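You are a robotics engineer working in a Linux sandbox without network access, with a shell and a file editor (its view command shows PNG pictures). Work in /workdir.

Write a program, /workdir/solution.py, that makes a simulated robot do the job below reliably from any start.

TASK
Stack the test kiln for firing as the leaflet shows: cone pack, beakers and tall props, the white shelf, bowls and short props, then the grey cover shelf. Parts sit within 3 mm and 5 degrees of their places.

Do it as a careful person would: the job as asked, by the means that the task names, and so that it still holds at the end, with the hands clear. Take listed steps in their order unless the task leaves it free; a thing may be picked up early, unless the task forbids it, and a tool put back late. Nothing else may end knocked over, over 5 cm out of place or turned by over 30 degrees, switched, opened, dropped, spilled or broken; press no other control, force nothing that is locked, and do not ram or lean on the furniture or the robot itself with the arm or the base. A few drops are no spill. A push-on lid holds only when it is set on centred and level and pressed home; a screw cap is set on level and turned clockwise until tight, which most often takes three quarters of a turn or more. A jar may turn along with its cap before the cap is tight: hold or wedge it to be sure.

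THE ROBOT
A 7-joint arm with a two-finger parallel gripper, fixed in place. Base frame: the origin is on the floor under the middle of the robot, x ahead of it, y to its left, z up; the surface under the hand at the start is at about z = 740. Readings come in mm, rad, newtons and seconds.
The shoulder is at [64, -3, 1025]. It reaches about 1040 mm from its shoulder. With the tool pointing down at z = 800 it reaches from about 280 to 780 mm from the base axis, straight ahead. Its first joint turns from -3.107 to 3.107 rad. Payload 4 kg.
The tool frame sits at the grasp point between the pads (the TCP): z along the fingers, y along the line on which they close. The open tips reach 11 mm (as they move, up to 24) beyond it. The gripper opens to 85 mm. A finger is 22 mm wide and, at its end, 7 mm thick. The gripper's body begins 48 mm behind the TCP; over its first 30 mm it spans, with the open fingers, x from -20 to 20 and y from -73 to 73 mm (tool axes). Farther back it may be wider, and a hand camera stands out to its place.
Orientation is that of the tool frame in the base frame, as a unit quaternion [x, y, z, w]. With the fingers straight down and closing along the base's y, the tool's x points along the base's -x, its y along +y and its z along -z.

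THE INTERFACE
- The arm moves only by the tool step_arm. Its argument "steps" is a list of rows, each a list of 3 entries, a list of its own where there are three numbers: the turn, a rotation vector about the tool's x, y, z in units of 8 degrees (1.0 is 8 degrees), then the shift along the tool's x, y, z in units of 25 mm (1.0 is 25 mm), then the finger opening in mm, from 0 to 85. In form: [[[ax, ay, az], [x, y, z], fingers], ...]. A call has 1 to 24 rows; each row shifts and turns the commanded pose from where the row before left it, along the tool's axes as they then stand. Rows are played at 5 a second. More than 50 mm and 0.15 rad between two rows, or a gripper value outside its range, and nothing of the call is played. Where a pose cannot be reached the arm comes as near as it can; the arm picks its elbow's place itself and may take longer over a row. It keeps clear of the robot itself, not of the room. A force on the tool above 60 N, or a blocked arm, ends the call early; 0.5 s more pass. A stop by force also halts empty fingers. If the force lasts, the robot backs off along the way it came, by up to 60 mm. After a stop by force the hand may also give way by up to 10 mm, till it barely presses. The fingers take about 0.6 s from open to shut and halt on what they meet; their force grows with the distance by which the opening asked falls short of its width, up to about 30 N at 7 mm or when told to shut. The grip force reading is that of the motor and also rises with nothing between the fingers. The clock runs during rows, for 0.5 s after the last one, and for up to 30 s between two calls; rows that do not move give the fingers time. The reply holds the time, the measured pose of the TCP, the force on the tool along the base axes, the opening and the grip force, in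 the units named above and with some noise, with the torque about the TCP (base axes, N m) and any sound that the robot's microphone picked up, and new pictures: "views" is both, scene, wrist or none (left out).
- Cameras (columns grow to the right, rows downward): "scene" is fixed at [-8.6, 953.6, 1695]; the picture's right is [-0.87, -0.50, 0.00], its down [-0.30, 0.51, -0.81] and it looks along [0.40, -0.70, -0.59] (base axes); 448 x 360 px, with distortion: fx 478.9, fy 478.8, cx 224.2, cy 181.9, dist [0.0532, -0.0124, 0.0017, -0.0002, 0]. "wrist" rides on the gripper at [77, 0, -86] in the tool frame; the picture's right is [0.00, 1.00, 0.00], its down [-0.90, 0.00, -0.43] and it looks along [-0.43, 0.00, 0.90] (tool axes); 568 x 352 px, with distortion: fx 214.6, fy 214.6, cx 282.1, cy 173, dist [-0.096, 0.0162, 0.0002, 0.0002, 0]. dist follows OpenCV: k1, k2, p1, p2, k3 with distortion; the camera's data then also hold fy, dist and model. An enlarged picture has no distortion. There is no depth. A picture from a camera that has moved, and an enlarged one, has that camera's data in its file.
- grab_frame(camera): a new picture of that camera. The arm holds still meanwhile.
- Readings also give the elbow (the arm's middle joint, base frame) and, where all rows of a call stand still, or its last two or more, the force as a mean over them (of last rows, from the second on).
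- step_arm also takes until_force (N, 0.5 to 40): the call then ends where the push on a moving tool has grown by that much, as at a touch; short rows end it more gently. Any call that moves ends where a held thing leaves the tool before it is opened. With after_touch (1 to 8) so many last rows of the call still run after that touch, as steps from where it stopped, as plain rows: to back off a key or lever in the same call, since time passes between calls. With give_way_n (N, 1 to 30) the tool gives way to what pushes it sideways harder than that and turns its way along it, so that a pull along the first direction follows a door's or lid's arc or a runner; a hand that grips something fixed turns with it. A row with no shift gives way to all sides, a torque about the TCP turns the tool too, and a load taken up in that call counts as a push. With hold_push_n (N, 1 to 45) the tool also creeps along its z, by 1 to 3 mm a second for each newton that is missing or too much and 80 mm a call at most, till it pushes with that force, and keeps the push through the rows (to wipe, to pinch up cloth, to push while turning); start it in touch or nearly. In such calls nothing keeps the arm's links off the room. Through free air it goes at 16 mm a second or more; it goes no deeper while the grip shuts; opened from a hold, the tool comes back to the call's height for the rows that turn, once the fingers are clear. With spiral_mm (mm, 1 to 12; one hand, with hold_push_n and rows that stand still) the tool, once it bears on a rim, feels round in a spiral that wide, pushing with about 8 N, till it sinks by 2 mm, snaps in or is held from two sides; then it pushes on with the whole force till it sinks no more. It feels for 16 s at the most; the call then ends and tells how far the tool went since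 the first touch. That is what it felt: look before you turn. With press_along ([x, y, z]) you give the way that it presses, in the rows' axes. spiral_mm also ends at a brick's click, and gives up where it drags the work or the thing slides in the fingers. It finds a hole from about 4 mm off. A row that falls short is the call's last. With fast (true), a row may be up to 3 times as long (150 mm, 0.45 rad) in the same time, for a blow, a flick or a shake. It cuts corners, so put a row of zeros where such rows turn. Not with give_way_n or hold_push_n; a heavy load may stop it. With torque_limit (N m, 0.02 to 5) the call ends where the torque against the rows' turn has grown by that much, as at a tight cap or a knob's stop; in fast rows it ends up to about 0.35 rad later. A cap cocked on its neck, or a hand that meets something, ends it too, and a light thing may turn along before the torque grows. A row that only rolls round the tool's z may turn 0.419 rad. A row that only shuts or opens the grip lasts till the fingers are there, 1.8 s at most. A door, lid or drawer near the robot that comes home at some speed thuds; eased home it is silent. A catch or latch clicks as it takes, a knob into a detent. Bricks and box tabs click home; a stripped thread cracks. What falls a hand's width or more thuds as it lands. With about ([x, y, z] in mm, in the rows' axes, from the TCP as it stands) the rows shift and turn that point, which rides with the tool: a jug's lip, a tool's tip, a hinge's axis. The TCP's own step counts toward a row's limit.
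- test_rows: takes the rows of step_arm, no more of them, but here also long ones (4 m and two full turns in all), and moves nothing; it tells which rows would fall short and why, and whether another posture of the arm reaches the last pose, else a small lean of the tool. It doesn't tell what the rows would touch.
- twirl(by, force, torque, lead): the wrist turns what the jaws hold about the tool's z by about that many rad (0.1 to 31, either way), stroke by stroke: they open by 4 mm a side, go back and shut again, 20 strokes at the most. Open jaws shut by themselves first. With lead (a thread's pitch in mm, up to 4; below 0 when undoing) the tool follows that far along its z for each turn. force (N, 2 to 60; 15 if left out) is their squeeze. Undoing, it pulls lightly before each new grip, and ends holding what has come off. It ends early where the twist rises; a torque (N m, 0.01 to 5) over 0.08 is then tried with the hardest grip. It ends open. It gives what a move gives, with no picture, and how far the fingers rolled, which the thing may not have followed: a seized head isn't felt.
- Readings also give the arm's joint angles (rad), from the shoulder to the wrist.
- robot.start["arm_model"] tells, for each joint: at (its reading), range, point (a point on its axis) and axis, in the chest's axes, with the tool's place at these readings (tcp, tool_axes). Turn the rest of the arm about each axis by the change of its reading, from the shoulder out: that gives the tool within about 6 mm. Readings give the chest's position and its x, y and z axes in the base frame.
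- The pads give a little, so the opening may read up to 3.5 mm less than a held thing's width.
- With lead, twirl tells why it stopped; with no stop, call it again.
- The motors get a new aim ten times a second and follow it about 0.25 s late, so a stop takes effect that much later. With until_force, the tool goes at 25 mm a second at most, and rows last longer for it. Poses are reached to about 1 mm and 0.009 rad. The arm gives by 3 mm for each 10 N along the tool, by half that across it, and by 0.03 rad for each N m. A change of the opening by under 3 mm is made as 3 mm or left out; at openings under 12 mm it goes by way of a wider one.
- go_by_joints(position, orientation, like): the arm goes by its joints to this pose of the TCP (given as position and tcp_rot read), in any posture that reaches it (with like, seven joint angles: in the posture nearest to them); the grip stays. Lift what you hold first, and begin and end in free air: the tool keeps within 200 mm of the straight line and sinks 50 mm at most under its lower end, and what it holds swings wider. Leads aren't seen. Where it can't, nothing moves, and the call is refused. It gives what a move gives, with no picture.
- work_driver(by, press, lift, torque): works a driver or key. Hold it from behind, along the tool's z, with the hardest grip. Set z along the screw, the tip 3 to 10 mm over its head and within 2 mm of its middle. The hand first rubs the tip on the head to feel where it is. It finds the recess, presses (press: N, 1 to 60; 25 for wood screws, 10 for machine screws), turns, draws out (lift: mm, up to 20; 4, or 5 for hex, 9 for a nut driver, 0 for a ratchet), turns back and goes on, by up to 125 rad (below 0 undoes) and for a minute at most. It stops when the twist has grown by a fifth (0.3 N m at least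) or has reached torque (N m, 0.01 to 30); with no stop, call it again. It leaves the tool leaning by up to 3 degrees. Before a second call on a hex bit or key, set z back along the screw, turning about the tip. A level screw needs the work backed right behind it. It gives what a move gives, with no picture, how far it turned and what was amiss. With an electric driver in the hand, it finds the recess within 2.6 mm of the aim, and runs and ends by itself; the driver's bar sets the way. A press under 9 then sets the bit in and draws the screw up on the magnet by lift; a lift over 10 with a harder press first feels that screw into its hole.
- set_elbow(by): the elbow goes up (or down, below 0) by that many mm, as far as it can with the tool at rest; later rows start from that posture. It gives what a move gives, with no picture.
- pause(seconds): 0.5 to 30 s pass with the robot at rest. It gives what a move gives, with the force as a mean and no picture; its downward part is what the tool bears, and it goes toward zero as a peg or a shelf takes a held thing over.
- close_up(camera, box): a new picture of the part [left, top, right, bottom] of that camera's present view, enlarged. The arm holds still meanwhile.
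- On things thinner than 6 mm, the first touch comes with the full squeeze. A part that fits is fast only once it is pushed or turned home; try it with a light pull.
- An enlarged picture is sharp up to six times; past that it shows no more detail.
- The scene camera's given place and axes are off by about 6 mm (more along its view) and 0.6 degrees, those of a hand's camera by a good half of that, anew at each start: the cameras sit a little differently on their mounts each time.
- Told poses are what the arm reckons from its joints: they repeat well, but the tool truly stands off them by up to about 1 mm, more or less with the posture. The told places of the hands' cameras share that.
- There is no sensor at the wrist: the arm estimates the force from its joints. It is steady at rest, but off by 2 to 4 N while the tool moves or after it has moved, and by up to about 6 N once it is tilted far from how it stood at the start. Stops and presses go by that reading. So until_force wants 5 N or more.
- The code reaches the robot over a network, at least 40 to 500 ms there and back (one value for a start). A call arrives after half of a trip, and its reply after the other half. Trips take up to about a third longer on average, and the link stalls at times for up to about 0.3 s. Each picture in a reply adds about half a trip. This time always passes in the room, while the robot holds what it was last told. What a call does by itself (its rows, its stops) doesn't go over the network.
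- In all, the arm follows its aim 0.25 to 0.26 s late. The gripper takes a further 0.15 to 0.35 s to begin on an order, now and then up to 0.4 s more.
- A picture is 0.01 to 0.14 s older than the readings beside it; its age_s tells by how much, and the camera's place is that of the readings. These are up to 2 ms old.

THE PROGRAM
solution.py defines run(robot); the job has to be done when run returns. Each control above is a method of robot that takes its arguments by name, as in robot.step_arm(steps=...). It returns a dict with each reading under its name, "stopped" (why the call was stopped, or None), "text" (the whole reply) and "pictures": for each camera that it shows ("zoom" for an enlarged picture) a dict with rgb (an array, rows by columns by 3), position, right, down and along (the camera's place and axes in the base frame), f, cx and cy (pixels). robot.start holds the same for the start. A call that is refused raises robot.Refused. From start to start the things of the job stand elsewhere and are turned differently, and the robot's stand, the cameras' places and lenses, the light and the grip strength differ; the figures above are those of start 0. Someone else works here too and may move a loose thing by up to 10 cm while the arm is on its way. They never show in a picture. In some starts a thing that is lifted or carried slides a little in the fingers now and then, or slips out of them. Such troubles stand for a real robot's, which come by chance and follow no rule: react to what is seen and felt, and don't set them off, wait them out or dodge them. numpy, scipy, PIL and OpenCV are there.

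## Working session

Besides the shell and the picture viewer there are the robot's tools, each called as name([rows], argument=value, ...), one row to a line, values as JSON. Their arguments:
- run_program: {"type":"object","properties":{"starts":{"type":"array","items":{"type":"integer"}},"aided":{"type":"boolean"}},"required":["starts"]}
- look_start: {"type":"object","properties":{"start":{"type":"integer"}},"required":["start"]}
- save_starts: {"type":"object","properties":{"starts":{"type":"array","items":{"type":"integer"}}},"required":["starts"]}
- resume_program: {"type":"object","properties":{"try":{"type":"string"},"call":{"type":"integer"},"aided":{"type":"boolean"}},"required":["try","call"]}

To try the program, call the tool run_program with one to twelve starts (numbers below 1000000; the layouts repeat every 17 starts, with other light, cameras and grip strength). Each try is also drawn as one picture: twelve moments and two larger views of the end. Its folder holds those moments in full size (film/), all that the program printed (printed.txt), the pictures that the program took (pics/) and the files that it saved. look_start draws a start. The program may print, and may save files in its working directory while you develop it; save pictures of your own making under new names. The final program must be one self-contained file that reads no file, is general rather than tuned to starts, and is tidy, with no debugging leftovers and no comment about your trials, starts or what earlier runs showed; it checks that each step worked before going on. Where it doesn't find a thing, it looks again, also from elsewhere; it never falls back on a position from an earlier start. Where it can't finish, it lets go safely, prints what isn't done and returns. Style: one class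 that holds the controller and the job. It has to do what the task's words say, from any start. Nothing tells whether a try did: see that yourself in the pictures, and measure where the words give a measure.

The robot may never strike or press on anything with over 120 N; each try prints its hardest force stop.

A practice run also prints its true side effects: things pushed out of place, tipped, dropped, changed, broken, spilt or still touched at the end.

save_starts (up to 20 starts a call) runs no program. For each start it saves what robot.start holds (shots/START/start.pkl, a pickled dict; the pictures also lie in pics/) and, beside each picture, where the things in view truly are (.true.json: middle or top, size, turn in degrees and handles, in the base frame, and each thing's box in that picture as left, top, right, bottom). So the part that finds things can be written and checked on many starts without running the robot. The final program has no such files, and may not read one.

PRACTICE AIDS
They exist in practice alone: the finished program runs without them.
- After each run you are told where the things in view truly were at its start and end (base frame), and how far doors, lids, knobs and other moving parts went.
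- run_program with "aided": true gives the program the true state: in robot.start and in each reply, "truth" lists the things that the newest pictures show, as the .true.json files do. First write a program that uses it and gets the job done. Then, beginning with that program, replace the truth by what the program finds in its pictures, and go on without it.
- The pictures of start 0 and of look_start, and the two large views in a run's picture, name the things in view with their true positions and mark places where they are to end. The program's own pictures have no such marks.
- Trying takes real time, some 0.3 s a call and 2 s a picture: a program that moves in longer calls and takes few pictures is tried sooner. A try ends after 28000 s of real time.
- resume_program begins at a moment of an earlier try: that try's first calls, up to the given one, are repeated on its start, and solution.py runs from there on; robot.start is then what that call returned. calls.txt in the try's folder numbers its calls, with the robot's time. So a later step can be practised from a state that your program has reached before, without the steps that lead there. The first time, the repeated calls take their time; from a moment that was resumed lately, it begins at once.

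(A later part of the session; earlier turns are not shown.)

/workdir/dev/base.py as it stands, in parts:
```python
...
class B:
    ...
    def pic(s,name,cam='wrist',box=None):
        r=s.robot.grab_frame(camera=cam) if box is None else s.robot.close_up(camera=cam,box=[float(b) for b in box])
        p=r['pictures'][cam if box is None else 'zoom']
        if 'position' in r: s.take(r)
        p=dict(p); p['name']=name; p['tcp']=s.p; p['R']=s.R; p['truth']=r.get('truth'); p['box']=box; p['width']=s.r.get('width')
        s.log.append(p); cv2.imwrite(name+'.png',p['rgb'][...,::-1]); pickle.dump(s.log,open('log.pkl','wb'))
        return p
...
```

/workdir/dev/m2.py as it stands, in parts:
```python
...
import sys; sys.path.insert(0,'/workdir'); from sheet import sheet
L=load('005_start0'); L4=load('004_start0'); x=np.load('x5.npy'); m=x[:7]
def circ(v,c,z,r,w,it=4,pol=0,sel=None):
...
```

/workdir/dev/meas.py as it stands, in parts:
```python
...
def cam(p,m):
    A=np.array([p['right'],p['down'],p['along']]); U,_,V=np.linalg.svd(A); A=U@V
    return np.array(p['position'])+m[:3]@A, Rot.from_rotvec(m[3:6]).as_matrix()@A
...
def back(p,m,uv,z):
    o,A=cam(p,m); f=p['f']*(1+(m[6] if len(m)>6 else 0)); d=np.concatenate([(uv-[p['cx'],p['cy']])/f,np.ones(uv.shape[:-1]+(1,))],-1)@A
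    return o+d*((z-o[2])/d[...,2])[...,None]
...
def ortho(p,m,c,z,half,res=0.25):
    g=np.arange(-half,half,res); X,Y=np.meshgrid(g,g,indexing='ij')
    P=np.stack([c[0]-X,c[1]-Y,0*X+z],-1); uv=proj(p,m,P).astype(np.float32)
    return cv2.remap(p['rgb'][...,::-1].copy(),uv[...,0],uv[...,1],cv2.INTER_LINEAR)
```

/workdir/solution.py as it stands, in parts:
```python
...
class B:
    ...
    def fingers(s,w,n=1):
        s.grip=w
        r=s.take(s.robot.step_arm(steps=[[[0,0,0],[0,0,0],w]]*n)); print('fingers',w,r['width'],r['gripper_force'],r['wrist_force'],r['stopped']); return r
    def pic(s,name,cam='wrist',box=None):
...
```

View /workdir/v/a.png

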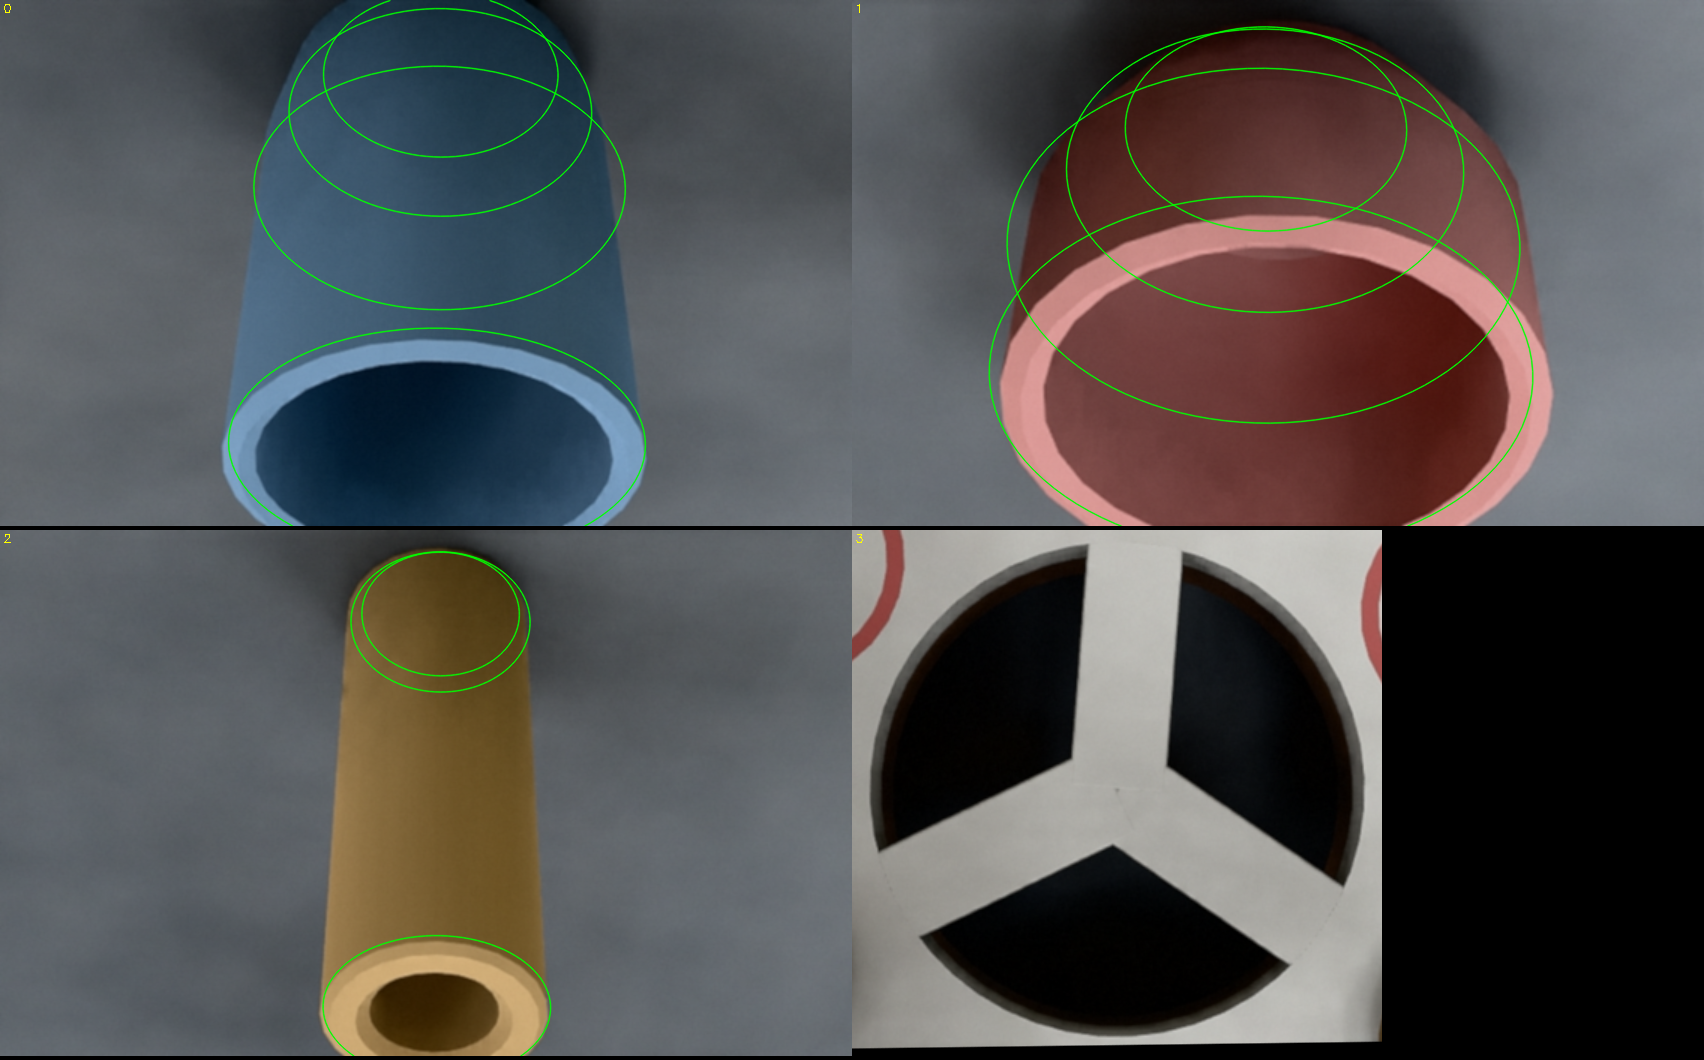

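View /workdir/v/b.png

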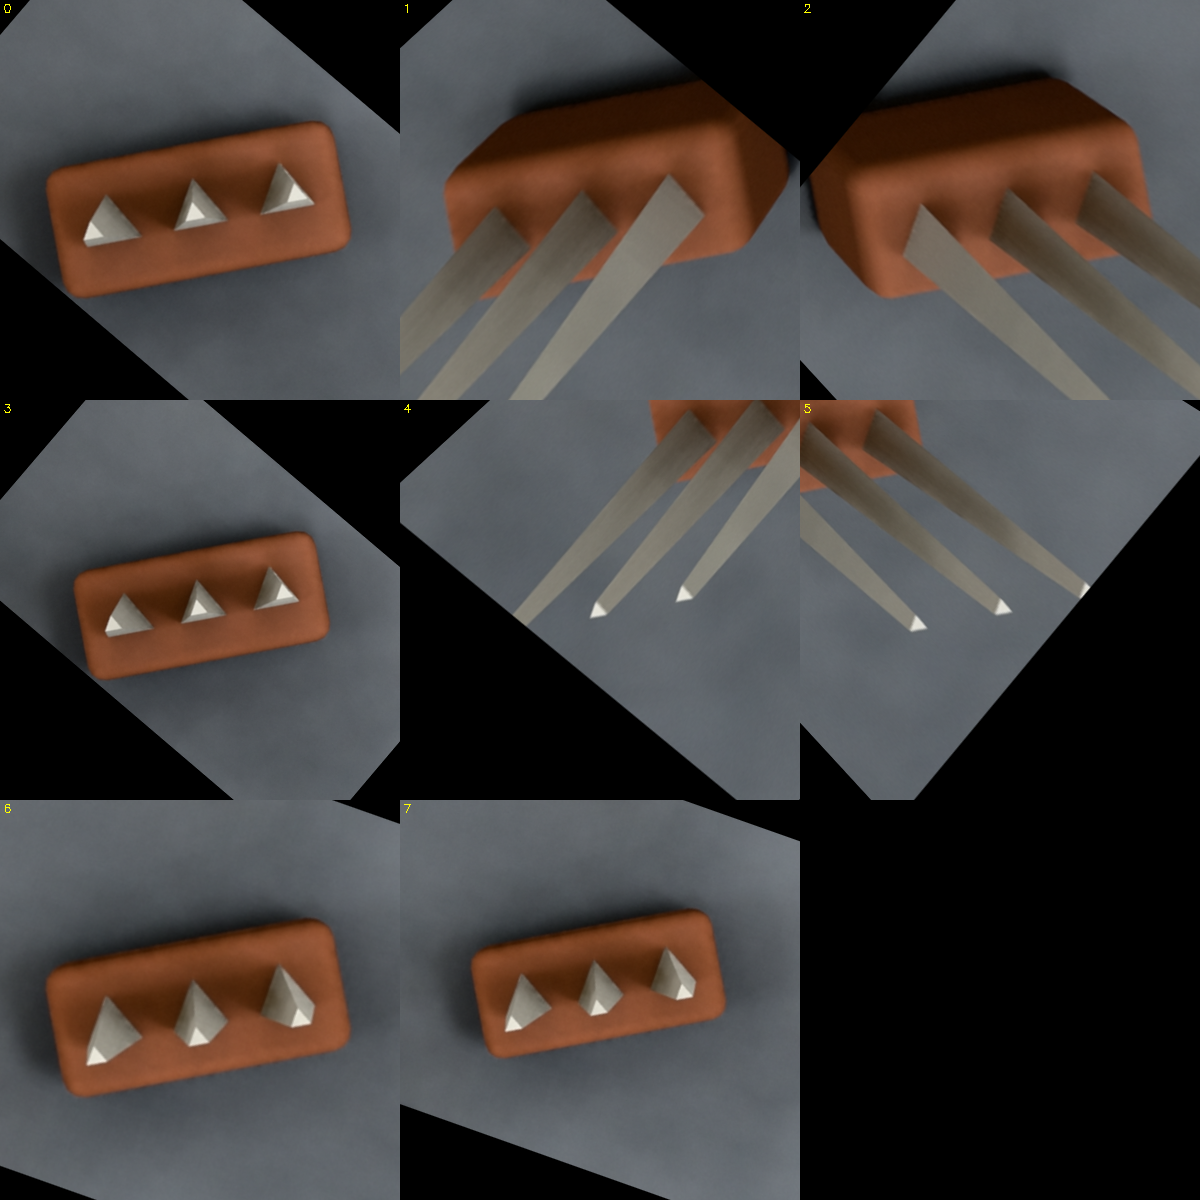

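```bash
cd /workdir; cat > dev/core.py <<'E'
"""Stacks the test kiln for firing. Lengths are in mm, angles in rad."""
from types import SimpleNamespace as Record

import cv2
import numpy as np
from scipy.ndimage import gaussian_filter1d
from scipy.optimize import least_squares
from scipy.spatial.transform import Rotation

DEG = np.pi / 180
UP = np.array([0.0, 0.0, 1.0])
FINGERS_DOWN = np.diag([1.0, -1.0, -1.0])
THIRDS = np.array([0, 120, 240]) * DEG

TABLE_Z = 740.0
KILN_HEIGHT, KILN_RADIUS = 60.0, 131.0
COLLAR_CIRCLE, COLLAR_RADIUS, COLLAR_HEIGHT = 75.0, 18.5, 7.0
BEAKER_CIRCLE, BOWL_CIRCLE = 64.0, 68.6
BEAKER_RING = 22.4
BEAKER_PLACES = {"blue beaker": 180 * DEG, "yellow beaker": 60 * DEG, "green beaker": -60 * DEG}
SHELF_HOLE, SPOKE_WIDTH, REST_HEIGHT = 42.2, 16.0, 30.0
PACK_SIZE = np.array([44.0, 20.0, 12.0])

KINDS = {
    "cone pack": Record(shape="pack", height=46.0, radius=24.0),
    "blue beaker": Record(shape="round", height=58.0, radius=23.0, bore=19.4, hold=13.0),
    "yellow beaker": Record(shape="round", height=58.0, radius=23.0, bore=19.4, hold=13.0),
    "green beaker": Record(shape="round", height=58.0, radius=23.0, bore=19.4, hold=13.0),
    "tall prop": Record(shape="round", height=74.0, radius=13.0, bore=7.3, hold=14.0),
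    "white shelf": Record(shape="shelf", height=9.0, radius=95.0),
    "bowl": Record(shape="round", height=32.0, radius=23.0, bore=19.4, hold=10.0),
    "short prop": Record(shape="round", height=50.0, radius=13.0, bore=7.3, hold=14.0),
    "grey shelf": Record(shape="shelf", height=9.0, radius=95.0),
}


class KilnStacker:
    """Controller and job. A hand pose is (x, y, z, yaw, roll, lean): the hand camera
    stands out toward yaw, and lean swings the fingertips toward that side."""

    def __init__(self, robot):
        self.robot = robot
        self.reading = robot.start
        self.opening = 85.0
        self.held = None
        self.things = []
        self.kiln = None
        self.table = TABLE_Z
        self.mount = np.zeros(6)
        model = robot.start["arm_model"]
        joints = np.array(model["point"])
        self.shoulder = np.array([*joints[0, :2], joints[1, 2]]) + robot.start["chest position"]
        self.upper_arm = np.linalg.norm(joints[3] - joints[1])
        self.forearm = np.linalg.norm(joints[5] - joints[3])
        self.hand_length = np.linalg.norm(model["tcp"] - joints[5])
        self.stretch = (275.0, self.upper_arm + self.forearm - 7)
        self.lens = robot.start["pictures"]["wrist"]
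        turn = self.measured_turn()
        self.eye = (self.lens["position"] - np.array(self.reading["position"])) @ turn
        self.eye_axes = self.picture_axes(self.lens) @ turn

    # ---- geometry ----

    @staticmethod
    def wrap(angle):
        return (angle + np.pi) % (2 * np.pi) - np.pi

    @staticmethod
    def heading(angle):
        return np.stack([np.cos(angle), np.sin(angle), np.zeros_like(angle)], -1)

    @staticmethod
    def spin(angle):
        return Rotation.from_rotvec(angle * UP).as_matrix()

    @staticmethod
    def turn_of(pose):
        return Rotation.from_euler("ZXY", np.asarray(pose)[..., 3:] * [1, 1, -1]).as_matrix() @ FINGERS_DOWN

    def azimuth(self, point):
        return np.arctan2(point[..., 1] - self.shoulder[1], point[..., 0] - self.shoulder[0])

    def pose_of(self, point, turn):
        angles = Rotation.from_matrix(turn @ FINGERS_DOWN).as_euler("ZXY") * [1, 1, -1]
        outward = self.azimuth(point)
        angles[..., 0] = outward + self.wrap(angles[..., 0] - outward)
        return np.concatenate([point, angles], -1)

    def measured_turn(self):
        return Rotation.from_quat(self.reading["tcp_rot"]).as_matrix()

    def pose(self):
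        return self.pose_of(np.array(self.reading["position"]), self.measured_turn())

    @staticmethod
    def raised(pose, by):
        return pose + np.array([0, 0, by, 0, 0, 0])

    # ---- what the arm reaches and what the hand would touch ----

    def wrist(self, poses):
        return poses[..., :3] - self.hand_length * self.turn_of(poses)[..., 2] - self.shoulder

    def reachable(self, poses):
        """Whether the arm takes these poses with its elbow up and its joints off their stops."""
        turn, wrist = self.turn_of(poses), self.wrist(poses)
        span = np.linalg.norm(wrist, axis=-1)
        outward = self.heading(np.arctan2(wrist[..., 1], wrist[..., 0]))
        dip = np.arccos(np.clip((span**2 + self.forearm**2 - self.upper_arm**2) / (2 * span * self.forearm), -1, 1))
        pitch = (np.arcsin(wrist[..., 2] / span) - dip)[..., None]
        forearm = np.cos(pitch) * outward + np.sin(pitch) * UP
        bend = np.arccos(np.clip((forearm * turn[..., 2]).sum(-1), -1, 1))
        hinge = np.cross(forearm, turn[..., 2]) / np.maximum(np.sin(bend), 1e-6)[..., None]
        return ((span > self.stretch[0] - 1) & (span < self.stretch[1] + 1) & (bend > 0.3) & (bend < 1.95)
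                & ((hinge * np.cross(UP, outward)).sum(-1) > -0.2)
                & ((hinge * turn[..., 1]).sum(-1) < 0.87))

    def within_reach(self, poses):
        """The poses, shifted level toward or away from the shoulder as far as the arm's length demands."""
        wrist = self.wrist(poses)
        flat = np.linalg.norm(wrist[..., :2], axis=-1)
        low, high = (np.sqrt(np.maximum(span**2 - wrist[..., 2] ** 2, 0)) for span in self.stretch)
        poses = poses.copy()
        poses[..., :2] += wrist[..., :2] * (np.clip(flat, low, high) / flat - 1)[..., None]
        return poses

    @staticmethod
    def tip(opening):
        """How far the fingertips reach beyond the TCP: they swing on links of 57.5 mm."""
        return np.sqrt(57.5**2 - (opening / 2 - 5.7) ** 2) - 33.0

    def hand_shape(self, opening):
        """Balls (x, y, z, radius) in the tool frame that cover the hand and the wrist."""
        tip, gap = self.tip(opening), opening / 2
        half = [(x, gap + y, tip - back, 0) for back in (0, 9, 18, 27, 36)
                for x, y in ((-11, 0), (11, 0), (-11, 7.5), (11, 7.5),
                             (-7, 7.5 + back / 4.5), (0, 7.5 + back / 4.5), (7, 7.5 + back / 4.5))]
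        half += [(x, gap + y, tip - back, 8) for x in (-12, 0, 12) for y, back in ((8, 45), (17, 47), (25, 51))]
        half += [(x, y, z, 10) for x in (-7, 7)
                 for y, z in np.linspace((gap + 25, tip - 51), (50 + gap / 3, -88), 4)[1:]]
        half += [(x, y, -58, 10) for x in (-10, 10) for y in (8, 24)]
        half += [(-48, 11, z, 18) for z in (-92, -115)] + [(62, y, -155, 28) for y in (10, 28)]
        half = np.array(half, float)
        middle = [(0, 0, -100, 40), (83, 0, -98, 25), (58, 0, -115, 18)]
        middle += [(0, 0, z, 49) for z in (-140, -180, -220, -260, -310)]
        return np.vstack([half, half * [1, -1, 1, 1], middle])

    def outline(self, thing):
        """Balls (x, y, z, radius) in the thing's own frame that cover it."""
        kind = KINDS[thing.kind]
        if kind.shape == "pack":
            return np.array([(x, 0, 6, 13) for x in (-13, 0, 13)]
                            + [(x, 0, z, 5) for x in (-13, 0, 13) for z in (22, 32, 42)], float)
        if kind.shape == "shelf":
            rim = self.heading(np.arange(0, 360, 10) * DEG)
            return np.vstack([np.column_stack([rim * r + UP, np.full(len(rim), 8)]) for r in (88, 62, 35)])
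        rim = self.heading(np.arange(0, 360, 30) * DEG) * (kind.radius - 3)
        return np.vstack([np.column_stack([rim + z * UP, np.full(len(rim), 3)])
                          for z in np.linspace(3, kind.height - 3, 4)])

    def obstacles(self, without=None):
        """Upright cylinders (x, y, top, radius) for all that stands on the table."""
        if self.kiln is None:
            return np.array([[0.0, 0.0, self.table, 0.0]])
        centre, turn = self.kiln.point, self.kiln.turn
        posts = [(*centre, KILN_RADIUS)]
        posts += [(*(centre + turn @ self.heading(a) * 148)[:2], self.table + 6, 18) for a in np.arange(45, 360, 90) * DEG]
        posts += [(*(centre + turn @ self.heading(a) * COLLAR_CIRCLE + COLLAR_HEIGHT * UP), COLLAR_RADIUS) for a in THIRDS]
        posts += self.fixtures
        for thing in self.things:
            kind = KINDS[thing.kind]
            if thing is without:
                continue
            if thing.turn[2, 2] > 0.99 and kind.shape != "pack":
                top = kind.height + COLLAR_HEIGHT * (thing.kind == "white shelf")
                posts.append((*(thing.point + top * UP), kind.radius))
            else:
                balls = self.outline(thing)
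                middles = balls[:, :3] @ thing.turn.T + thing.point
                posts += [(*(middle + r * UP), r) for middle, r in zip(middles, balls[:, 3])]
        return np.array(posts)

    def clearance(self, poses, balls, without=None, table=True):
        """For each pose, the least distance between the balls that ride on the tool and the room."""
        posts = self.obstacles(without).astype(np.float32)
        points = np.einsum("nij,kj->nki", self.turn_of(poses), balls[:, :3]) + poses[:, None, :3]
        x, y, z = np.moveaxis(points.astype(np.float32), -1, 0)
        gap = z - self.table if table else np.full_like(z, 1e3)
        if self.kiln is not None:
            behind = (points - self.kiln.point) @ self.kiln.turn
            board = (LEAFLET_FOOT - behind[..., 0]) * np.cos(LEAFLET_SLANT) + (z - self.table) * np.sin(LEAFLET_SLANT)
            gap = np.minimum(gap, np.maximum(board, abs(behind[..., 1]) - LEAFLET_SPAN))
        for px, py, top, radius in posts:
            beside, above = np.hypot(x - px, y - py) - radius, z - top
            gap = np.minimum(gap, np.where((beside > 0) & (above > 0), np.hypot(beside, above), np.maximum(beside, above)))
        return (gap - balls[:, 3]).min(1)

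    def moving_shape(self):
        balls = self.hand_shape(self.opening if self.held is None else self.held.width)
        if self.held is None:
            return balls
        load = self.outline(self.held.thing)
        load[:, :3] = load[:, :3] @ self.held.turn.T + self.held.point
        return np.vstack([balls, load])

    # ---- moving ----

    def play(self, poses, **options):
        """Plays the poses as rows; tells whether all of them ran."""
        for first in range(0, len(poses), 24):
            point, turn = np.array(self.reading["position"]), self.measured_turn()
            rows = []
            for pose in poses[first:first + 24]:
                goal = self.turn_of(pose)
                swing = Rotation.from_matrix(turn.T @ goal).as_rotvec() / (8 * DEG)
                rows.append([swing.tolist(), (turn.T @ (pose[:3] - point) / 25).tolist(), float(self.opening)])
                point, turn = pose[:3], goal
            self.reading = self.robot.step_arm(steps=rows, **options)
            if self.reading["stopped"]:
                return False
        return True

    def pace(self, path, step):
        """Poses along the path, one for each row, that start and end gently and rest at the end."""
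        legs = np.diff(path, axis=0)
        rows = np.maximum(np.linalg.norm(legs[:, :3], axis=1) / step, np.linalg.norm(legs[:, 3:], axis=1) / 0.125)
        along = np.concatenate([[0], np.cumsum(rows + 1e-9)])
        count = int(np.ceil(along[-1])) + 1
        strides = np.minimum(np.minimum(np.arange(1, count + 1), np.arange(count, 0, -1)) / 2, 1)
        marks = np.concatenate([np.cumsum(strides) / strides.sum(), [1, 1]]) * along[-1]
        return np.column_stack([np.interp(marks, along, column) for column in path.T])

    def straight(self, goal, step=25.0, **options):
        path = self.within_reach(np.linspace(self.pose(), goal, 12))
        path[0], path[-1] = self.pose(), goal
        return self.play(self.pace(path, step), **options)

    def settle(self, goal, tolerance=0.35):
        for _ in range(3):
            error = self.pose() - goal
            if np.linalg.norm(error[:3]) < tolerance and np.linalg.norm(error[3:]) < 0.006:
                break
            if np.linalg.norm(error[:3]) > 15 or not self.play(np.array([goal] * 3)):
                return False
        return np.linalg.norm(self.pose()[:3] - goal[:3]) < 3

    def route(self, goal):
        """A path to the goal: up, round the shoulder at the lowest height that clears everything, and down."""
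        start, balls = self.pose(), self.moving_shape()
        without = self.held and self.held.thing
        across = np.linspace(start, goal, 30)
        ends = np.array([start[:2], goal[:2]]) - self.shoulder[:2]
        reach = np.linspace(*np.linalg.norm(ends, axis=1), 30)
        bearing = np.linspace(*np.arctan2(ends[:, 1], ends[:, 0]), 30)
        across[:, :2] = self.shoulder[:2] + reach[:, None] * self.heading(bearing)[:, :2]
        slope = across[:, 2].copy()
        wanted = min(22, self.clearance(np.array([start, goal]), balls, without).min() - 1)
        for height in np.arange(slope.min(), slope.max() + 400, 12):
            across[:, 2] = np.maximum(slope, height)
            gaps = self.clearance(self.within_reach(across), balls, without)
            if gaps.min() > (22 if height > slope.max() or wanted < 8 else wanted):
                break
        path = self.within_reach(np.vstack([np.linspace(start, across[0], 8), across, np.linspace(across[-1], goal, 8)]))
        path[0], path[-1] = start, goal
        return path

    def travel(self, goal):
        """Goes to the goal over all that stands in the way; tells whether the hand got there."""
        if abs(self.reading["joint angles"][2]) > 0.45:
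            self.reading = self.robot.set_elbow(by=300)
        arrived = self.play(self.pace(self.route(goal), 32.0 if self.held else 44.0))
        return arrived and np.linalg.norm(self.pose()[:3] - goal[:3]) < 10

    def fingers(self, opening):
        self.opening = opening
        self.reading = self.robot.step_arm(steps=[[[0, 0, 0], [0, 0, 0], float(opening)]] * 3)

    def unfold(self):
        """Takes the arm, high over the table, to its plain posture: elbow up, camera outward."""
        start = self.pose()
        self.play(self.pace(np.array([start, self.raised(start, max(0, self.table + 400 - start[2]))]), 40))
        outward = float(np.clip(self.azimuth(start), -0.5, 0.5))
        goal = np.array([*(self.shoulder + 460 * self.heading(outward))[:2], self.table + 440, outward, 0, 0])
        self.reading = self.robot.go_by_joints(
            position=goal[:3].tolist(), orientation=Rotation.from_matrix(self.turn_of(goal)).as_quat().tolist(),
            like=[outward, 0.3, 0.0, 1.2, 0.0, 1.6, 0.0])

    # ---- the hand camera ----

    @staticmethod
    def picture_axes(picture):
        left, _, right = np.linalg.svd([picture["right"], picture["down"], picture["along"]])
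        return left @ right

    def eye_pose(self, eye, yaw, lean):
        """The hand pose that puts the camera at eye."""
        pose = np.array([*eye, yaw, 0, lean])
        pose[:3] -= self.turn_of(pose) @ self.eye
        return self.within_reach(pose)

    def look(self, points=None):
        """A picture from where the hand stands, enlarged on these points if there are any."""
        height, width = self.lens["rgb"].shape[:2]
        box = [0, 0, width, height]
        if points is not None:
            local = ((points - self.reading["position"]) @ self.measured_turn() - self.eye) @ self.eye_axes.T
            flat = local[:, :2] / np.maximum(local[:, 2:], 20)
            flat /= 1 - self.lens["dist"][0] * (flat**2).sum(1, keepdims=True)
            pixels = flat * self.lens["f"] + [self.lens["cx"], self.lens["cy"]]
            low = np.clip(pixels.min(0) - 6, 0, [width - 60, height - 40])
            box = [*low, *np.clip(pixels.max(0) + 6, low + [60, 40], [width, height])]
        reply = self.robot.close_up(camera="wrist", box=[int(edge) for edge in box])
        picture = reply["pictures"]["zoom"]
        axes = self.picture_axes(picture)
        turn = axes.T @ self.eye_axes
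        return Record(rgb=picture["rgb"].astype(np.float32), eye=np.array(picture["position"]), axes=axes,
                      f=picture["f"], middle=np.array([picture["cx"], picture["cy"]]),
                      tcp=np.array(self.reading["position"]), turn=turn, width=self.reading["width"])

    def camera(self, view, mount=None):
        """Where the camera truly stood, and its axes."""
        mount = self.mount if mount is None else mount
        return view.eye + mount[:3] @ view.axes, Rotation.from_rotvec(mount[3:]).as_matrix() @ view.axes

    def project(self, view, points, mount=None):
        eye, axes = self.camera(view, mount)
        local = (points - eye) @ axes.T
        return local[..., :2] / np.maximum(local[..., 2:], 1) * view.f + view.middle

    @staticmethod
    def sample(image, pixels, outside=0.0):
        grid = pixels.astype(np.float32).reshape(-1, pixels.shape[-2], 2)
        values = cv2.remap(image, grid[..., 0], grid[..., 1], cv2.INTER_LINEAR, borderValue=(outside,) * 4)
        return values.reshape(pixels.shape[:-1] + image.shape[2:])

    def unhidden(self, view):
        """1 where the hand does not hide the picture."""
        mask = np.ones(view.rgb.shape[:2], np.float32)
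        tip, gap = self.tip(view.width), view.width / 2
        blocks = [[(x, y, z) for x in (-24, 24) for y in (-80, 80) for z in (-46, -60)]]
        for side in (-1, 1):
            blocks.append([(x, side * (gap + y), tip + z) for x in (-12.5, 12.5)
                           for y, z in ((-1.5, 1.5), (9, 1.5), (17, -38), (-1.5, -38))])
            blocks.append([(x, side * (gap + y), tip + z) for x in (-21, 21)
                           for y, z in ((0, -36), (30, -38), (38, -75), (-gap / 2, -75))])
        for block in blocks:
            corners = self.project(view, np.array(block) @ view.turn.T + view.tcp)
            cv2.fillConvexPoly(mask, cv2.convexHull(np.clip(corners, -9000, 9000).astype(np.int32)), 0)
        return mask

    def floor_plan(self, view, image, corner, size, z, cell):
        """The image as it falls on the level plane at z; rows run along x and columns along y."""
        x, y = np.meshgrid(*(corner[i] + np.arange(0, size[i], cell) for i in (0, 1)), indexing="ij")
        return self.sample(image, self.project(view, np.stack([x, y, np.full_like(x, z)], -1)))

    @staticmethod
    def ring_mean(plan, inner, outer, cell):
        """At each cell, the mean of the plan between two radii."""
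        reach = int(np.ceil(outer / cell)) + 1
        radius = np.hypot(*np.mgrid[-reach:reach + 1, -reach:reach + 1]) * cell
        kernel = np.clip(np.minimum(radius - inner, outer - radius) / cell + 0.5, 0, 1).astype(np.float32)
        return cv2.filter2D(plan, -1, kernel / kernel.sum(), borderType=cv2.BORDER_CONSTANT)

    def circle(self, radius, z=0.0, centre=(0, 0, 0), count=48):
        """Points on a level circle and the outward directions there."""
        outward = self.heading(np.arange(count) * 2 * np.pi / count)
        return centre + outward * radius + z * UP, outward

    # ---- the kiln ----

    def find_kiln(self, view):
        """The kiln floor, roughly: a pale, warm disc with a blue, a yellow and a green ring."""
        corner, size, cell = np.array([250.0, -900.0]), (800, 1800), 4.0
        floor = self.table + KILN_HEIGHT
        plan = self.floor_plan(view, view.rgb * self.unhidden(view)[..., None], corner, size, floor, cell)
        pale = plan[..., :2].mean(-1) / np.median(plan[plan.min(-1) > 0])
        pale = np.clip((pale - 1.15) / 0.25, 0, 1).astype(np.float32)
        score = (np.minimum(self.ring_mean(pale, -9, 45, cell), self.ring_mean(pale, 98, 122, cell))
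                 - self.ring_mean(pale, 136, 160, cell))
        if score.max() < 0.5:
            return None
        return np.array([*(corner + cell * np.array(np.unravel_index(score.argmax(), score.shape))), floor])

    def orient_kiln(self, view, centre):
        """The floor's pose from its three painted rings."""
        cell, corner = 1.0, centre[:2] - 130
        plan = np.log(self.floor_plan(view, view.rgb, corner, (260, 260), centre[2], cell) + 8)
        tints = {"blue beaker": plan[..., 2] - plan[..., 0], "green beaker": plan[..., 1] - plan[..., 0],
                 "yellow beaker": plan[..., 0] - plan[..., 2]}
        scores = {}
        for name, tint in tints.items():
            beside = np.maximum(self.ring_mean(tint, 14, 18, cell), self.ring_mean(tint, 27, 31, cell))
            scores[name] = cv2.dilate(self.ring_mean(tint, 20.5, 24.5, cell) - beside, np.ones((3, 3)))
        yaws = np.arange(0, 360, 1.5) * DEG
        shifts = np.mgrid[-24:25, -24:25].reshape(2, -1).T
        total = []
        for name, bearing in BEAKER_PLACES.items():
            cells = np.rint(130 + shifts + BEAKER_CIRCLE * self.heading(yaws + bearing)[:, None, :2]).astype(int)
            total.append(np.sqrt(np.maximum(scores[name][cells[..., 0], cells[..., 1]], 0)))
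        total = np.mean(total, 0) + np.min(total, 0)
        yaw, shift = np.unravel_index(total.argmax(), total.shape)
        if total.max() < 0.4:
            return None
        return Record(point=centre + [*shifts[shift], 0], turn=self.spin(yaws[yaw]))

    def painted_rings(self, view, reach):
        """Points of the kiln's painted rings: in the kiln's frame, the way across there, and the pixels."""
        rings = [self.circle(BEAKER_RING, 0, self.heading(a) * BEAKER_CIRCLE) for a in BEAKER_PLACES.values()]
        points, across = (np.vstack(part) for part in zip(*rings))
        offsets = np.arange(-reach, reach + 0.1, 0.2)
        lines = (points[:, None] + offsets[:, None] * across[:, None]) @ self.kiln.turn.T + self.kiln.point
        pixels = self.project(view, lines)
        colours = self.sample(view.rgb, pixels)
        paint = np.linalg.norm(colours - np.median(colours, 1, keepdims=True), axis=-1)
        weights = np.maximum(paint - paint.max(1, keepdims=True) / 2, 0)
        good = ((self.sample(self.unhidden(view), pixels).min(1) > 0.9) & (paint.max(1) > 20)
                & ((weights > 0).sum(1) < 26))
        found = (weights[good, :, None] * pixels[good]).sum(1) / weights[good].sum(1)[:, None]
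        return points[good], across[good], found

    def calibrate(self, views):
        """Fits the kiln's pose and the way the camera sits on its mount to the painted rings in all views."""
        values = np.array([*self.mount, *self.kiln.point, Rotation.from_matrix(self.kiln.turn).as_rotvec()[2]])
        for reach in (12, 9, 6, 6):
            marks = [self.painted_rings(view, reach) for view in views]
            if sum(len(mark[0]) > 40 for mark in marks) < 3:
                return False

            def misfit(x):
                errors = [x[:3] / 25, x[3:6] * 25, [(x[8] - TABLE_Z - KILN_HEIGHT) / 25]]
                for view, (points, across, pixels) in zip(views, marks):
                    eye, axes = self.camera(view, x[:6])
                    rays = np.column_stack([(pixels - view.middle) / view.f, np.ones(len(pixels))]) @ axes
                    seen = (eye + rays * ((x[8] - eye[2]) / rays[:, 2:]) - x[6:9]) @ self.spin(x[9])
                    errors.append((np.linalg.norm(seen - points + BEAKER_RING * across, axis=1) - BEAKER_RING) / 3)
                return np.concatenate(errors)

            fit = least_squares(misfit, values, loss="soft_l1", f_scale=0.15, x_scale="jac")
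            values = fit.x
            self.mount = values[:6]
            self.kiln = Record(point=values[6:9], turn=self.spin(values[9]))
        self.table = values[8] - KILN_HEIGHT
        return 3 * np.median(abs(fit.fun)) < 0.5

    def measure_kiln(self):
        """Finds the kiln and calibrates the camera on it."""
        for side in (0, -250, 250, -450, 450):
            eye = np.array([self.shoulder[0] + 520, self.pose()[1] * 0.5 + side, self.table + 560])
            self.travel(self.eye_pose(eye, 0.0, 18 * DEG))
            centre = self.find_kiln(self.look())
            if centre is None:
                continue
            rim = self.circle(110, 0, centre)[0]
            views = []
            outward = self.azimuth(centre)
            for shift, height, yaw, lean in ((0, 250, 0, 22), (130, 270, 0, 15), (-130, 270, 0, 15), (0, 240, -95, 8),
                                             (0, 210, 0, 0), (0, 240, 95, 8), (0, 200, 0, 38)):
                yaw, lean = outward + yaw * DEG, lean * DEG
                slant = np.tan(21 * DEG - lean) * self.heading(yaw)
                eye = centre + height * (UP + slant) + shift * self.heading(outward + np.pi / 2)
                self.travel(self.eye_pose(eye, yaw, lean))
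                views.append(self.look(rim))
            self.kiln = self.orient_kiln(views[0], centre)
            if self.kiln is not None and self.calibrate(views):
                hood = self.kiln.point + self.kiln.turn @ HOOD_PLACE
                self.fixtures = [(*hood, HOOD_RADIUS)]
                return True
            self.kiln, self.mount, self.table = None, np.zeros(6), TABLE_Z
        return False

    # ---- grips ----

    def grips(self, name):
        """The ways to hold a standing part, as hand poses in its own frame. Grips of one family are
        alike but for the part's symmetry."""
        kind = KINDS[name]
        grips = []
        for lean in np.arange(-10, 56, 2.5 if kind.shape == "shelf" else 5) * DEG:
            if kind.shape == "round":
                width = 2 * kind.radius
                fingers = np.array([np.sin(lean), 0, -np.cos(lean)])
                tcp = (kind.height - kind.hold) * UP + fingers * (kind.hold - self.tip(width))
                grips += [(tcp, yaw, lean, width, 16, (lean,)) for yaw in np.arange(0, 360, 10) * DEG]
            elif kind.shape == "pack":
                for yaw, width in zip(np.arange(4) * np.pi / 2, PACK_SIZE[[1, 0, 1, 0]]):
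                    fingers = np.array([np.sin(lean), 0, -np.cos(lean)])
                    tips = np.array([5 * np.sin(lean), 0, 2.5 + 11 * abs(np.sin(lean))])
                    grips.append((tips - fingers * self.tip(width), yaw, lean, width, 16, (lean, yaw)))
            elif 0 <= lean < 42 * DEG:
                fingers = np.array([np.sin(lean), 0, -np.cos(lean)])
                depth = max(2, 13 - 22 * np.sin(lean))
                sunk = 22 * np.cos(lean) + (depth + 22 * np.sin(lean)) * np.tan(lean)
                inner = 4.7 + min(3, (32.4 - sunk) / 2)
                for side, front in ((0, inner + sunk), (np.pi, -inner)):
                    corner = np.array([front, 0, kind.height - depth])
                    tcp = corner - 11 * np.array([np.cos(lean), 0, np.sin(lean)]) - fingers * self.tip(SPOKE_WIDTH)
                    grips += [(tcp, yaw + side, lean, SPOKE_WIDTH, 7, (lean, side)) for yaw in THIRDS]
        return [Record(pose=np.array([*self.spin(yaw) @ tcp, yaw, 0, lean]), width=width, opening=width + play, family=family)
                for tcp, yaw, lean, width, play, family in grips]

    def on(self, place, poses):
        """Hand poses given in the frame of a thing or a place, in the base frame."""
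        return self.pose_of(poses[..., :3] @ place.turn.T + place.point, place.turn @ self.turn_of(poses))

    def grip_costs(self, grips, place, thing):
        """How awkward each grip is on the thing when it is at this place; infinite where it cannot be done."""
        poses = self.on(place, np.array([grip.pose for grip in grips]))
        headroom = 20 if KINDS[thing.kind].shape == "shelf" else 60
        possible = self.reachable(poses) & self.reachable(self.raised(poses, headroom))
        gaps = np.full(len(grips), -1.0)
        for opening in {grip.opening for grip in grips}:
            these = possible & np.array([grip.opening == opening for grip in grips])
            if these.any():
                gaps[these] = self.clearance(poses[these], self.hand_shape(opening), thing, table=False)
        twist = abs(poses[:, 3] - self.azimuth(poses))
        costs = 0.5 * twist**2 + 2 * poses[:, 5] ** 2 + 6 * np.exp(-np.maximum(gaps, 0) / 4)
        return np.where(gaps > 1, costs, np.inf)

    def choose_grip(self, thing, place):
        """The best grip to take the thing by, and the grip of its family that it is set down by."""
        grips = self.grips(thing.kind)
        taking, setting = self.grip_costs(grips, thing, thing), self.grip_costs(grips, place, thing)
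        best = {}
        for index in np.argsort(-setting):
            best[grips[index].family] = index
        costs = taking + [setting[best[grip.family]] + (grip.width == PACK_SIZE[0]) for grip in grips]
        if np.isinf(costs.min()):
            return None
        grip = grips[costs.argmin()]
        return grip, grips[best[grip.family]]


LEAFLET_FOOT, LEAFLET_SLANT, LEAFLET_SPAN = 225.0, 33 * DEG, 280.0
HOOD_PLACE, HOOD_RADIUS = np.array([290.0, -500.0, 230.0]), 175.0
E
cat > dev/m3.py <<'E'
from meas import *
L=load('005_start0'); x=np.load('x5.npy'); m=x[:7]
import sys; sys.path.insert(0,'/workdir'); from sheet import sheet
v=L['s1z']
im=ortho(v,m,(700,-80),740,800,1.0)[300:1350]
for X in range(300,1300,100): cv2.line(im,(0,1500-X-300),(1600,1500-X-300),(0,255,0),1); cv2.putText(im,str(X),(0,1200-X),0,.5,(0,255,255))
for Y in range(-800,800,100): cv2.line(im,(720-Y,0),(720-Y,1600),(0,255,0),1); cv2.putText(im,str(Y),(720-Y,15),0,.5,(0,255,255))
cv2.imwrite('/workdir/v/a.png',im)
import pickle
s=pickle.load(open('/workdir/shots/0/start.pkl','rb'))['pictures']['scene']; z=np.zeros(6)
def tri(uv,xy):
    o,A=cam(s,z); d=np.array([(uv[0]/3-s['cx'])/s['f'],(uv[1]/3-s['cy'])/s['f'],1])@A
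    t=(np.array(xy)-o[:2])@d[:2]/(d[:2]@d[:2]); return o+t*d
print(back(s,z,np.array([[318,625],[550,440],[672,360],[582,315]])/3,740))
for zz in (960,980,1000,1020): print(zz,back(s,z,np.array([[678,160],[577,165],[162,370],[433,215]])/3,zz).round())
E
cd dev; python3 m3.py
```

```text
[[ 891.37440264  138.57740666  740.        ]
 [ 884.78863119 -282.66805258  740.        ]
 [ 855.59836968 -534.89069231  740.        ]
 [1033.28349953 -584.18285111  740.        ]]
960 [[ 928. -676.  960.]
 [1037. -592.  960.]
 [1102.   91.  960.]
 [1102. -363.  960.]]
980 [[ 902. -631.  980.]
 [1008. -550.  980.]
 [1072.  114.  980.]
 [1072. -327.  980.]]
1000 [[ 877. -587. 1000.]
 [ 980. -508. 1000.]
 [1042.  138. 1000.]
 [1042. -291. 1000.]]
1020 [[ 851. -543. 1020.]
 [ 951. -466. 1020.]
 [1011.  161. 1020.]
 [1012. -256. 1020.]]
```

View /workdir/v/a.png

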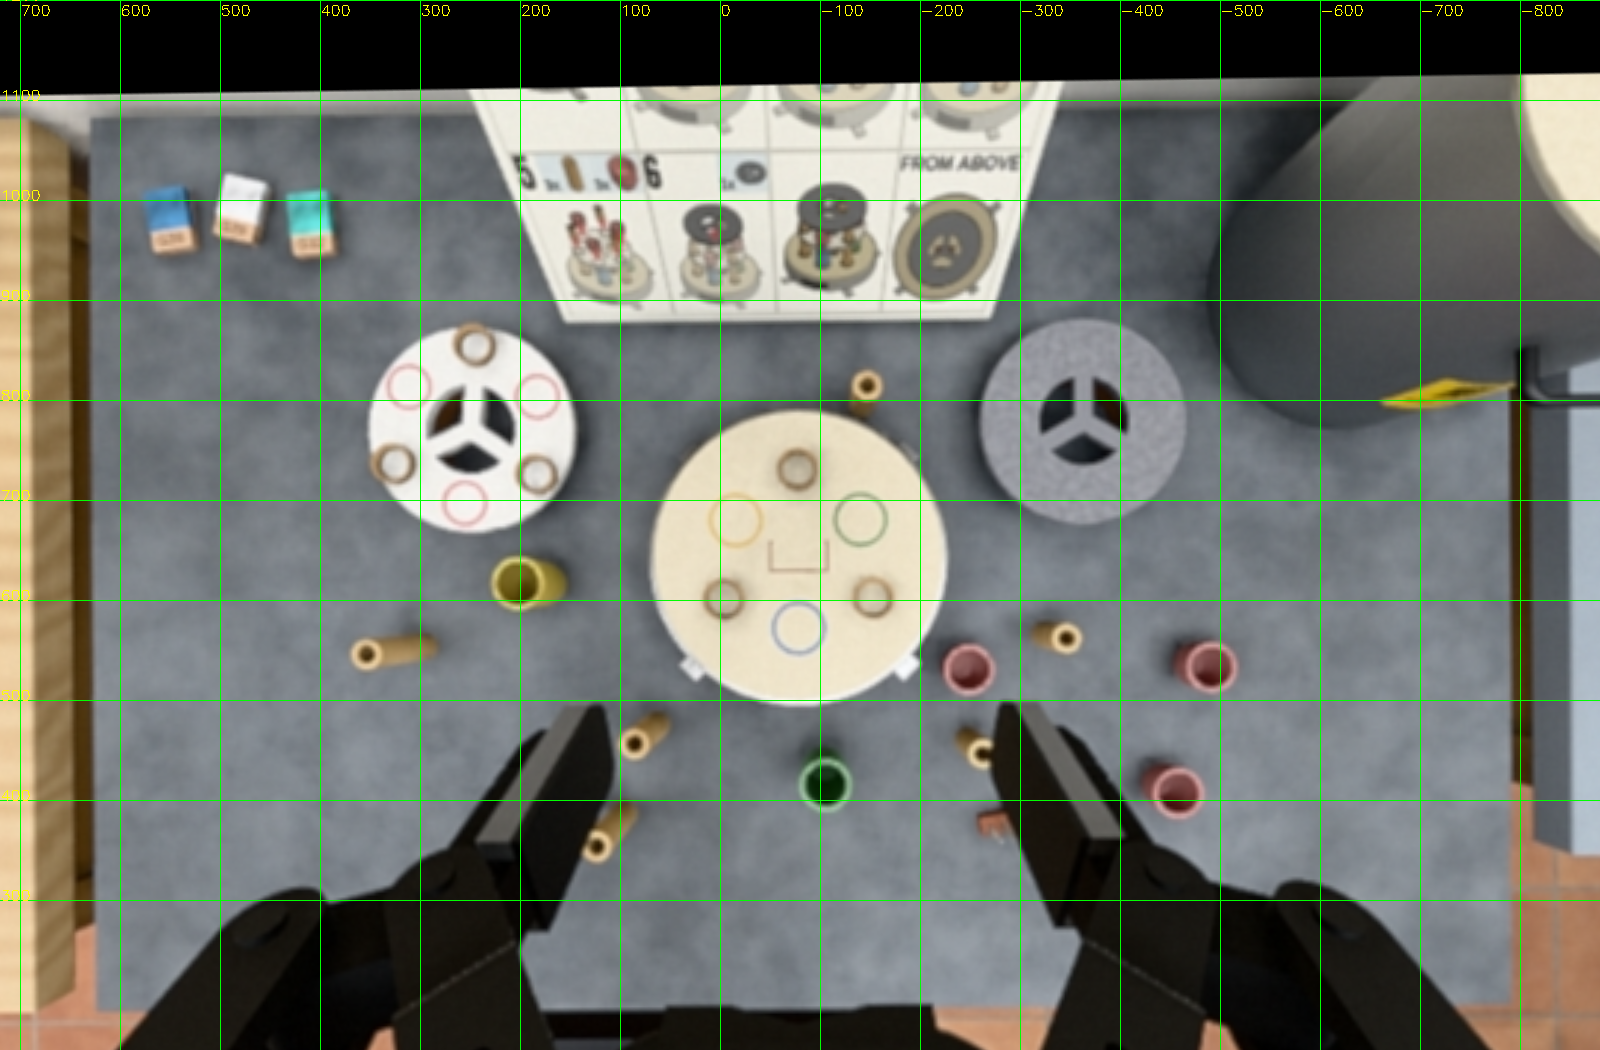

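```bash
cd /workdir; sed -i 's/np.array(\[290.0, -500.0, 230.0\]), 175.0/np.array([266.0, -540.0, 195.0]), 185.0/' dev/core.py; cat > dev/aid.py <<'E'

import pickle, time
NAMES={'tall kiln prop':'tall prop','short kiln prop':'short prop','white kiln shelf':'white shelf','grey cover shelf':'grey shelf','small pink bowl':'bowl'}
np.set_printoptions(precision=2,suppress=True,linewidth=200)
class Spy:
    def __init__(s,robot): s.r=robot; s.start=robot.start; s.Refused=robot.Refused; s.truth=[]; s.n=0
    def __getattr__(s,name):
        def f(**kw):
            r=getattr(s.r,name)(**kw); s.n+=1
            if r.get('truth') is not None and r.get('pictures'): s.truth=r['truth']
            extra=[l for l in r['text'].split('\n') if not l.startswith(('time_s','position','tcp_rot','wrist_','width','gripper_f','joint','elbow','chest','pictures'))]
            if name!='close_up' and (r.get('stopped') or extra): print('   call',s.n,name,r.get('time_s'),r.get('stopped'),extra,r.get('position'),r.get('joint angles'),r.get('width'))
            return r
        return f
class Aided(KilnStacker):
    views=[]; tag='kiln'
    def look(s,points=None,tag=None):
        v=KilnStacker.look(s,points); d=Record(**vars(v)); d.rgb=d.rgb.astype(np.uint8); d.truth=s.robot.truth; d.tag=tag or s.tag; d.n=s.robot.n
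        s.views.append(d); return v
    def update(s):
        for t in s.robot.truth:
            n=NAMES.get(t['name'],t['name'])
            if n not in KINDS: continue
            p=np.array([*t['centre'][:2],t['foot_top_z'][0]+7*('shelf' in n)])
            yaw=(t['yaw']+90*('shelf' in n))*DEG
            same=[x for x in s.things if x.kind==n]
            near=min(same,key=lambda x:np.linalg.norm(x.point-p),default=None)
            full=len(same)>=(3 if n in('bowl','tall prop','short prop') else 1)
            if near is None or (np.linalg.norm(near.point-p)>20 and not full): s.things.append(Record(kind=n,point=p,turn=s.spin(yaw),done=False,tilt=t['tilt']))
            elif not(s.held and near is s.held.thing):
                if np.linalg.norm(near.point-p)>4: print('   MOVED',n,near.point,'->',p,t['tilt'])
                near.point=p; near.turn=s.spin(yaw); near.tilt=t['tilt']
    def box(s,thing,margin):
        k=KINDS[thing.kind]
        return np.vstack([s.circle(k.radius+margin,z,count=8)[0] for z in (0,k.height)])@thing.turn.T+thing.point
    def say(s,what,goal=None):
        r=s.reading
        print(f"  {what:8s} n={s.robot.n} t={r['time_s']} w={r['width']} F={r['wrist_force']} J3={r['joint angles'][2]}", '' if goal is None else f'err={(s.pose()-goal)*[1,1,1,57,57,57]}')
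    def truly(s,name,point):
        c=[t for t in s.robot.truth if NAMES.get(t['name'],t['name'])==name]
        if not c: return print('   not seen')
        t=min(c,key=lambda t:np.linalg.norm(np.array(t['centre'])-point))
        print('   truth off',np.array([*t['centre'][:2],t['foot_top_z'][0]+7*('shelf' in name)])-point,'tilt',t['tilt'],'yaw',t['yaw']); return t
    def put(s,name,place):
        cands=[t for t in s.things if t.kind==name and not t.done]
        thing=max(cands,key=lambda t:np.linalg.norm(t.point-s.shoulder))
        shelf='shelf' in name
        for k in range(3):
            g=s.choose_grip(thing,place)
            if g is None: print('NO GRIP',name,thing.point); return False
            take,put=g; before=thing.point.copy()
            grasp=s.on(thing,take.pose)
            print(name,thing.point,'take',grasp[3:]/DEG,'put',s.on(place,put.pose)[3:]/DEG)
            s.opening=85.; s.travel(s.within_reach(s.raised(grasp,90))); s.look(tag='hover '+name); s.update()
            if np.linalg.norm(before-thing.point)>3: continue
            s.look(s.box(thing,8),tag='near '+name); s.update()
            if np.linalg.norm(before-thing.point)<3: break
        grasp=s.on(thing,take.pose); s.fingers(take.opening)
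        s.straight(s.raised(grasp,22 if shelf else 34)); s.settle(s.raised(grasp,22 if shelf else 34)); s.look(s.box(thing,8),tag='low '+name); s.update()
        if np.linalg.norm(before-thing.point)>3: s.straight(s.within_reach(s.raised(grasp,90))); return s.put(name,place)
        s.straight(grasp,8); s.say('down',grasp); s.settle(grasp); s.say('settled',grasp)
        s.fingers(0); s.say('shut',grasp)
        R=s.measured_turn(); s.held=Record(thing=thing,width=s.reading['width'],turn=R.T@thing.turn,point=R.T@(thing.point-s.pose()[:3]))
        def now(): 
            R=s.measured_turn(); return Record(kind=name,point=s.pose()[:3]+R@s.held.point,turn=R@s.held.turn)
        ok=s.straight(s.raised(grasp,20),8); s.say('lifted'); s.look(s.box(now(),8),tag='lifted '+name); s.truly(name,now().point)
        goal=s.on(place,put.pose)
        ok=ok and s.travel(s.raised(goal,22)); s.say('above',s.raised(goal,22))
        if not ok:
            print('LOST',name); s.held=None; s.robot.pause(seconds=2); s.look(tag='lost '+name); s.truly(name,thing.point); s.fingers(85); s.straight(s.within_reach(s.raised(s.pose(),80))); s.look(tag='lost '+name); s.update(); t=s.truly(name,thing.point)
            if t is None or t['tilt']>5 or t['foot_top_z'][0]>765: return False
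            return s.put(name,place)
        s.settle(s.raised(goal,22)); s.look(s.box(now(),8),tag='above '+name); s.truly(name,now().point)
        s.straight(goal,4); s.say('set',goal); s.look(s.box(now(),8),tag='set '+name); s.truly(name,place.point)
        s.fingers(put.opening); s.say('open',goal); s.held=None; thing.point=place.point.copy(); thing.turn=place.turn; thing.done=True
        s.straight(s.within_reach(s.raised(goal,40)),12); s.opening=85.; s.straight(s.within_reach(s.raised(goal,80))); s.look(s.box(thing,20),tag='after '+name); s.truly(name,place.point)
        return True
    def run(s):
        s.unfold(); print(s.measure_kiln(),s.kiln.point,np.degrees(Rotation.from_matrix(s.kiln.turn).as_rotvec()),s.mount*[1,1,1,57,57,57]); K=s.kiln
        for dx,dy in ((-150,-300),(-150,0),(-150,280),(70,230),(70,0),(70,-270)):
            eye=K.point+[dx+40,dy,330]
            s.travel(s.eye_pose(eye,0,14*DEG)); s.look(tag='survey'); s.update()
        print(len(s.things))
        s.fixtures+=[(*t.point,60) for t in s.things if 'shelf' in t.kind]
        def at(r,a,z,yaw=0): return Record(point=K.point+K.turn@s.heading(np.float64(a))*r+z*UP,turn=K.turn@s.spin(yaw))
        jobs=[('cone pack',at(0,0,0,-90*DEG))]+[(n,at(64,a,0)) for n,a in BEAKER_PLACES.items()]+[('tall prop',at(75,a,0)) for a in THIRDS]
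        jobs+=[('white shelf',at(0,0,74))]+[('bowl',at(BOWL_CIRCLE,a+np.pi,83)) for a in THIRDS]+[('short prop',at(75,a,83)) for a in THIRDS]+[('grey shelf',at(0,0,133))]
        for n,p in jobs:
            if not s.put(n,p): break
        s.travel(s.eye_pose(K.point+[-40,0,420],0,14*DEG)); s.look(tag='end')
def run(robot):
    a=Aided(Spy(robot)); t=time.time()
    try: a.run()
    finally:
        pickle.dump(dict(views=a.views,mount=a.mount,kiln=a.kiln,start={k:v for k,v in robot.start.items()}),open('log.pkl','wb')); print('real',time.time()-t)
E
cat dev/core.py dev/aid.py > solution.py
```

```text
(no output)
```

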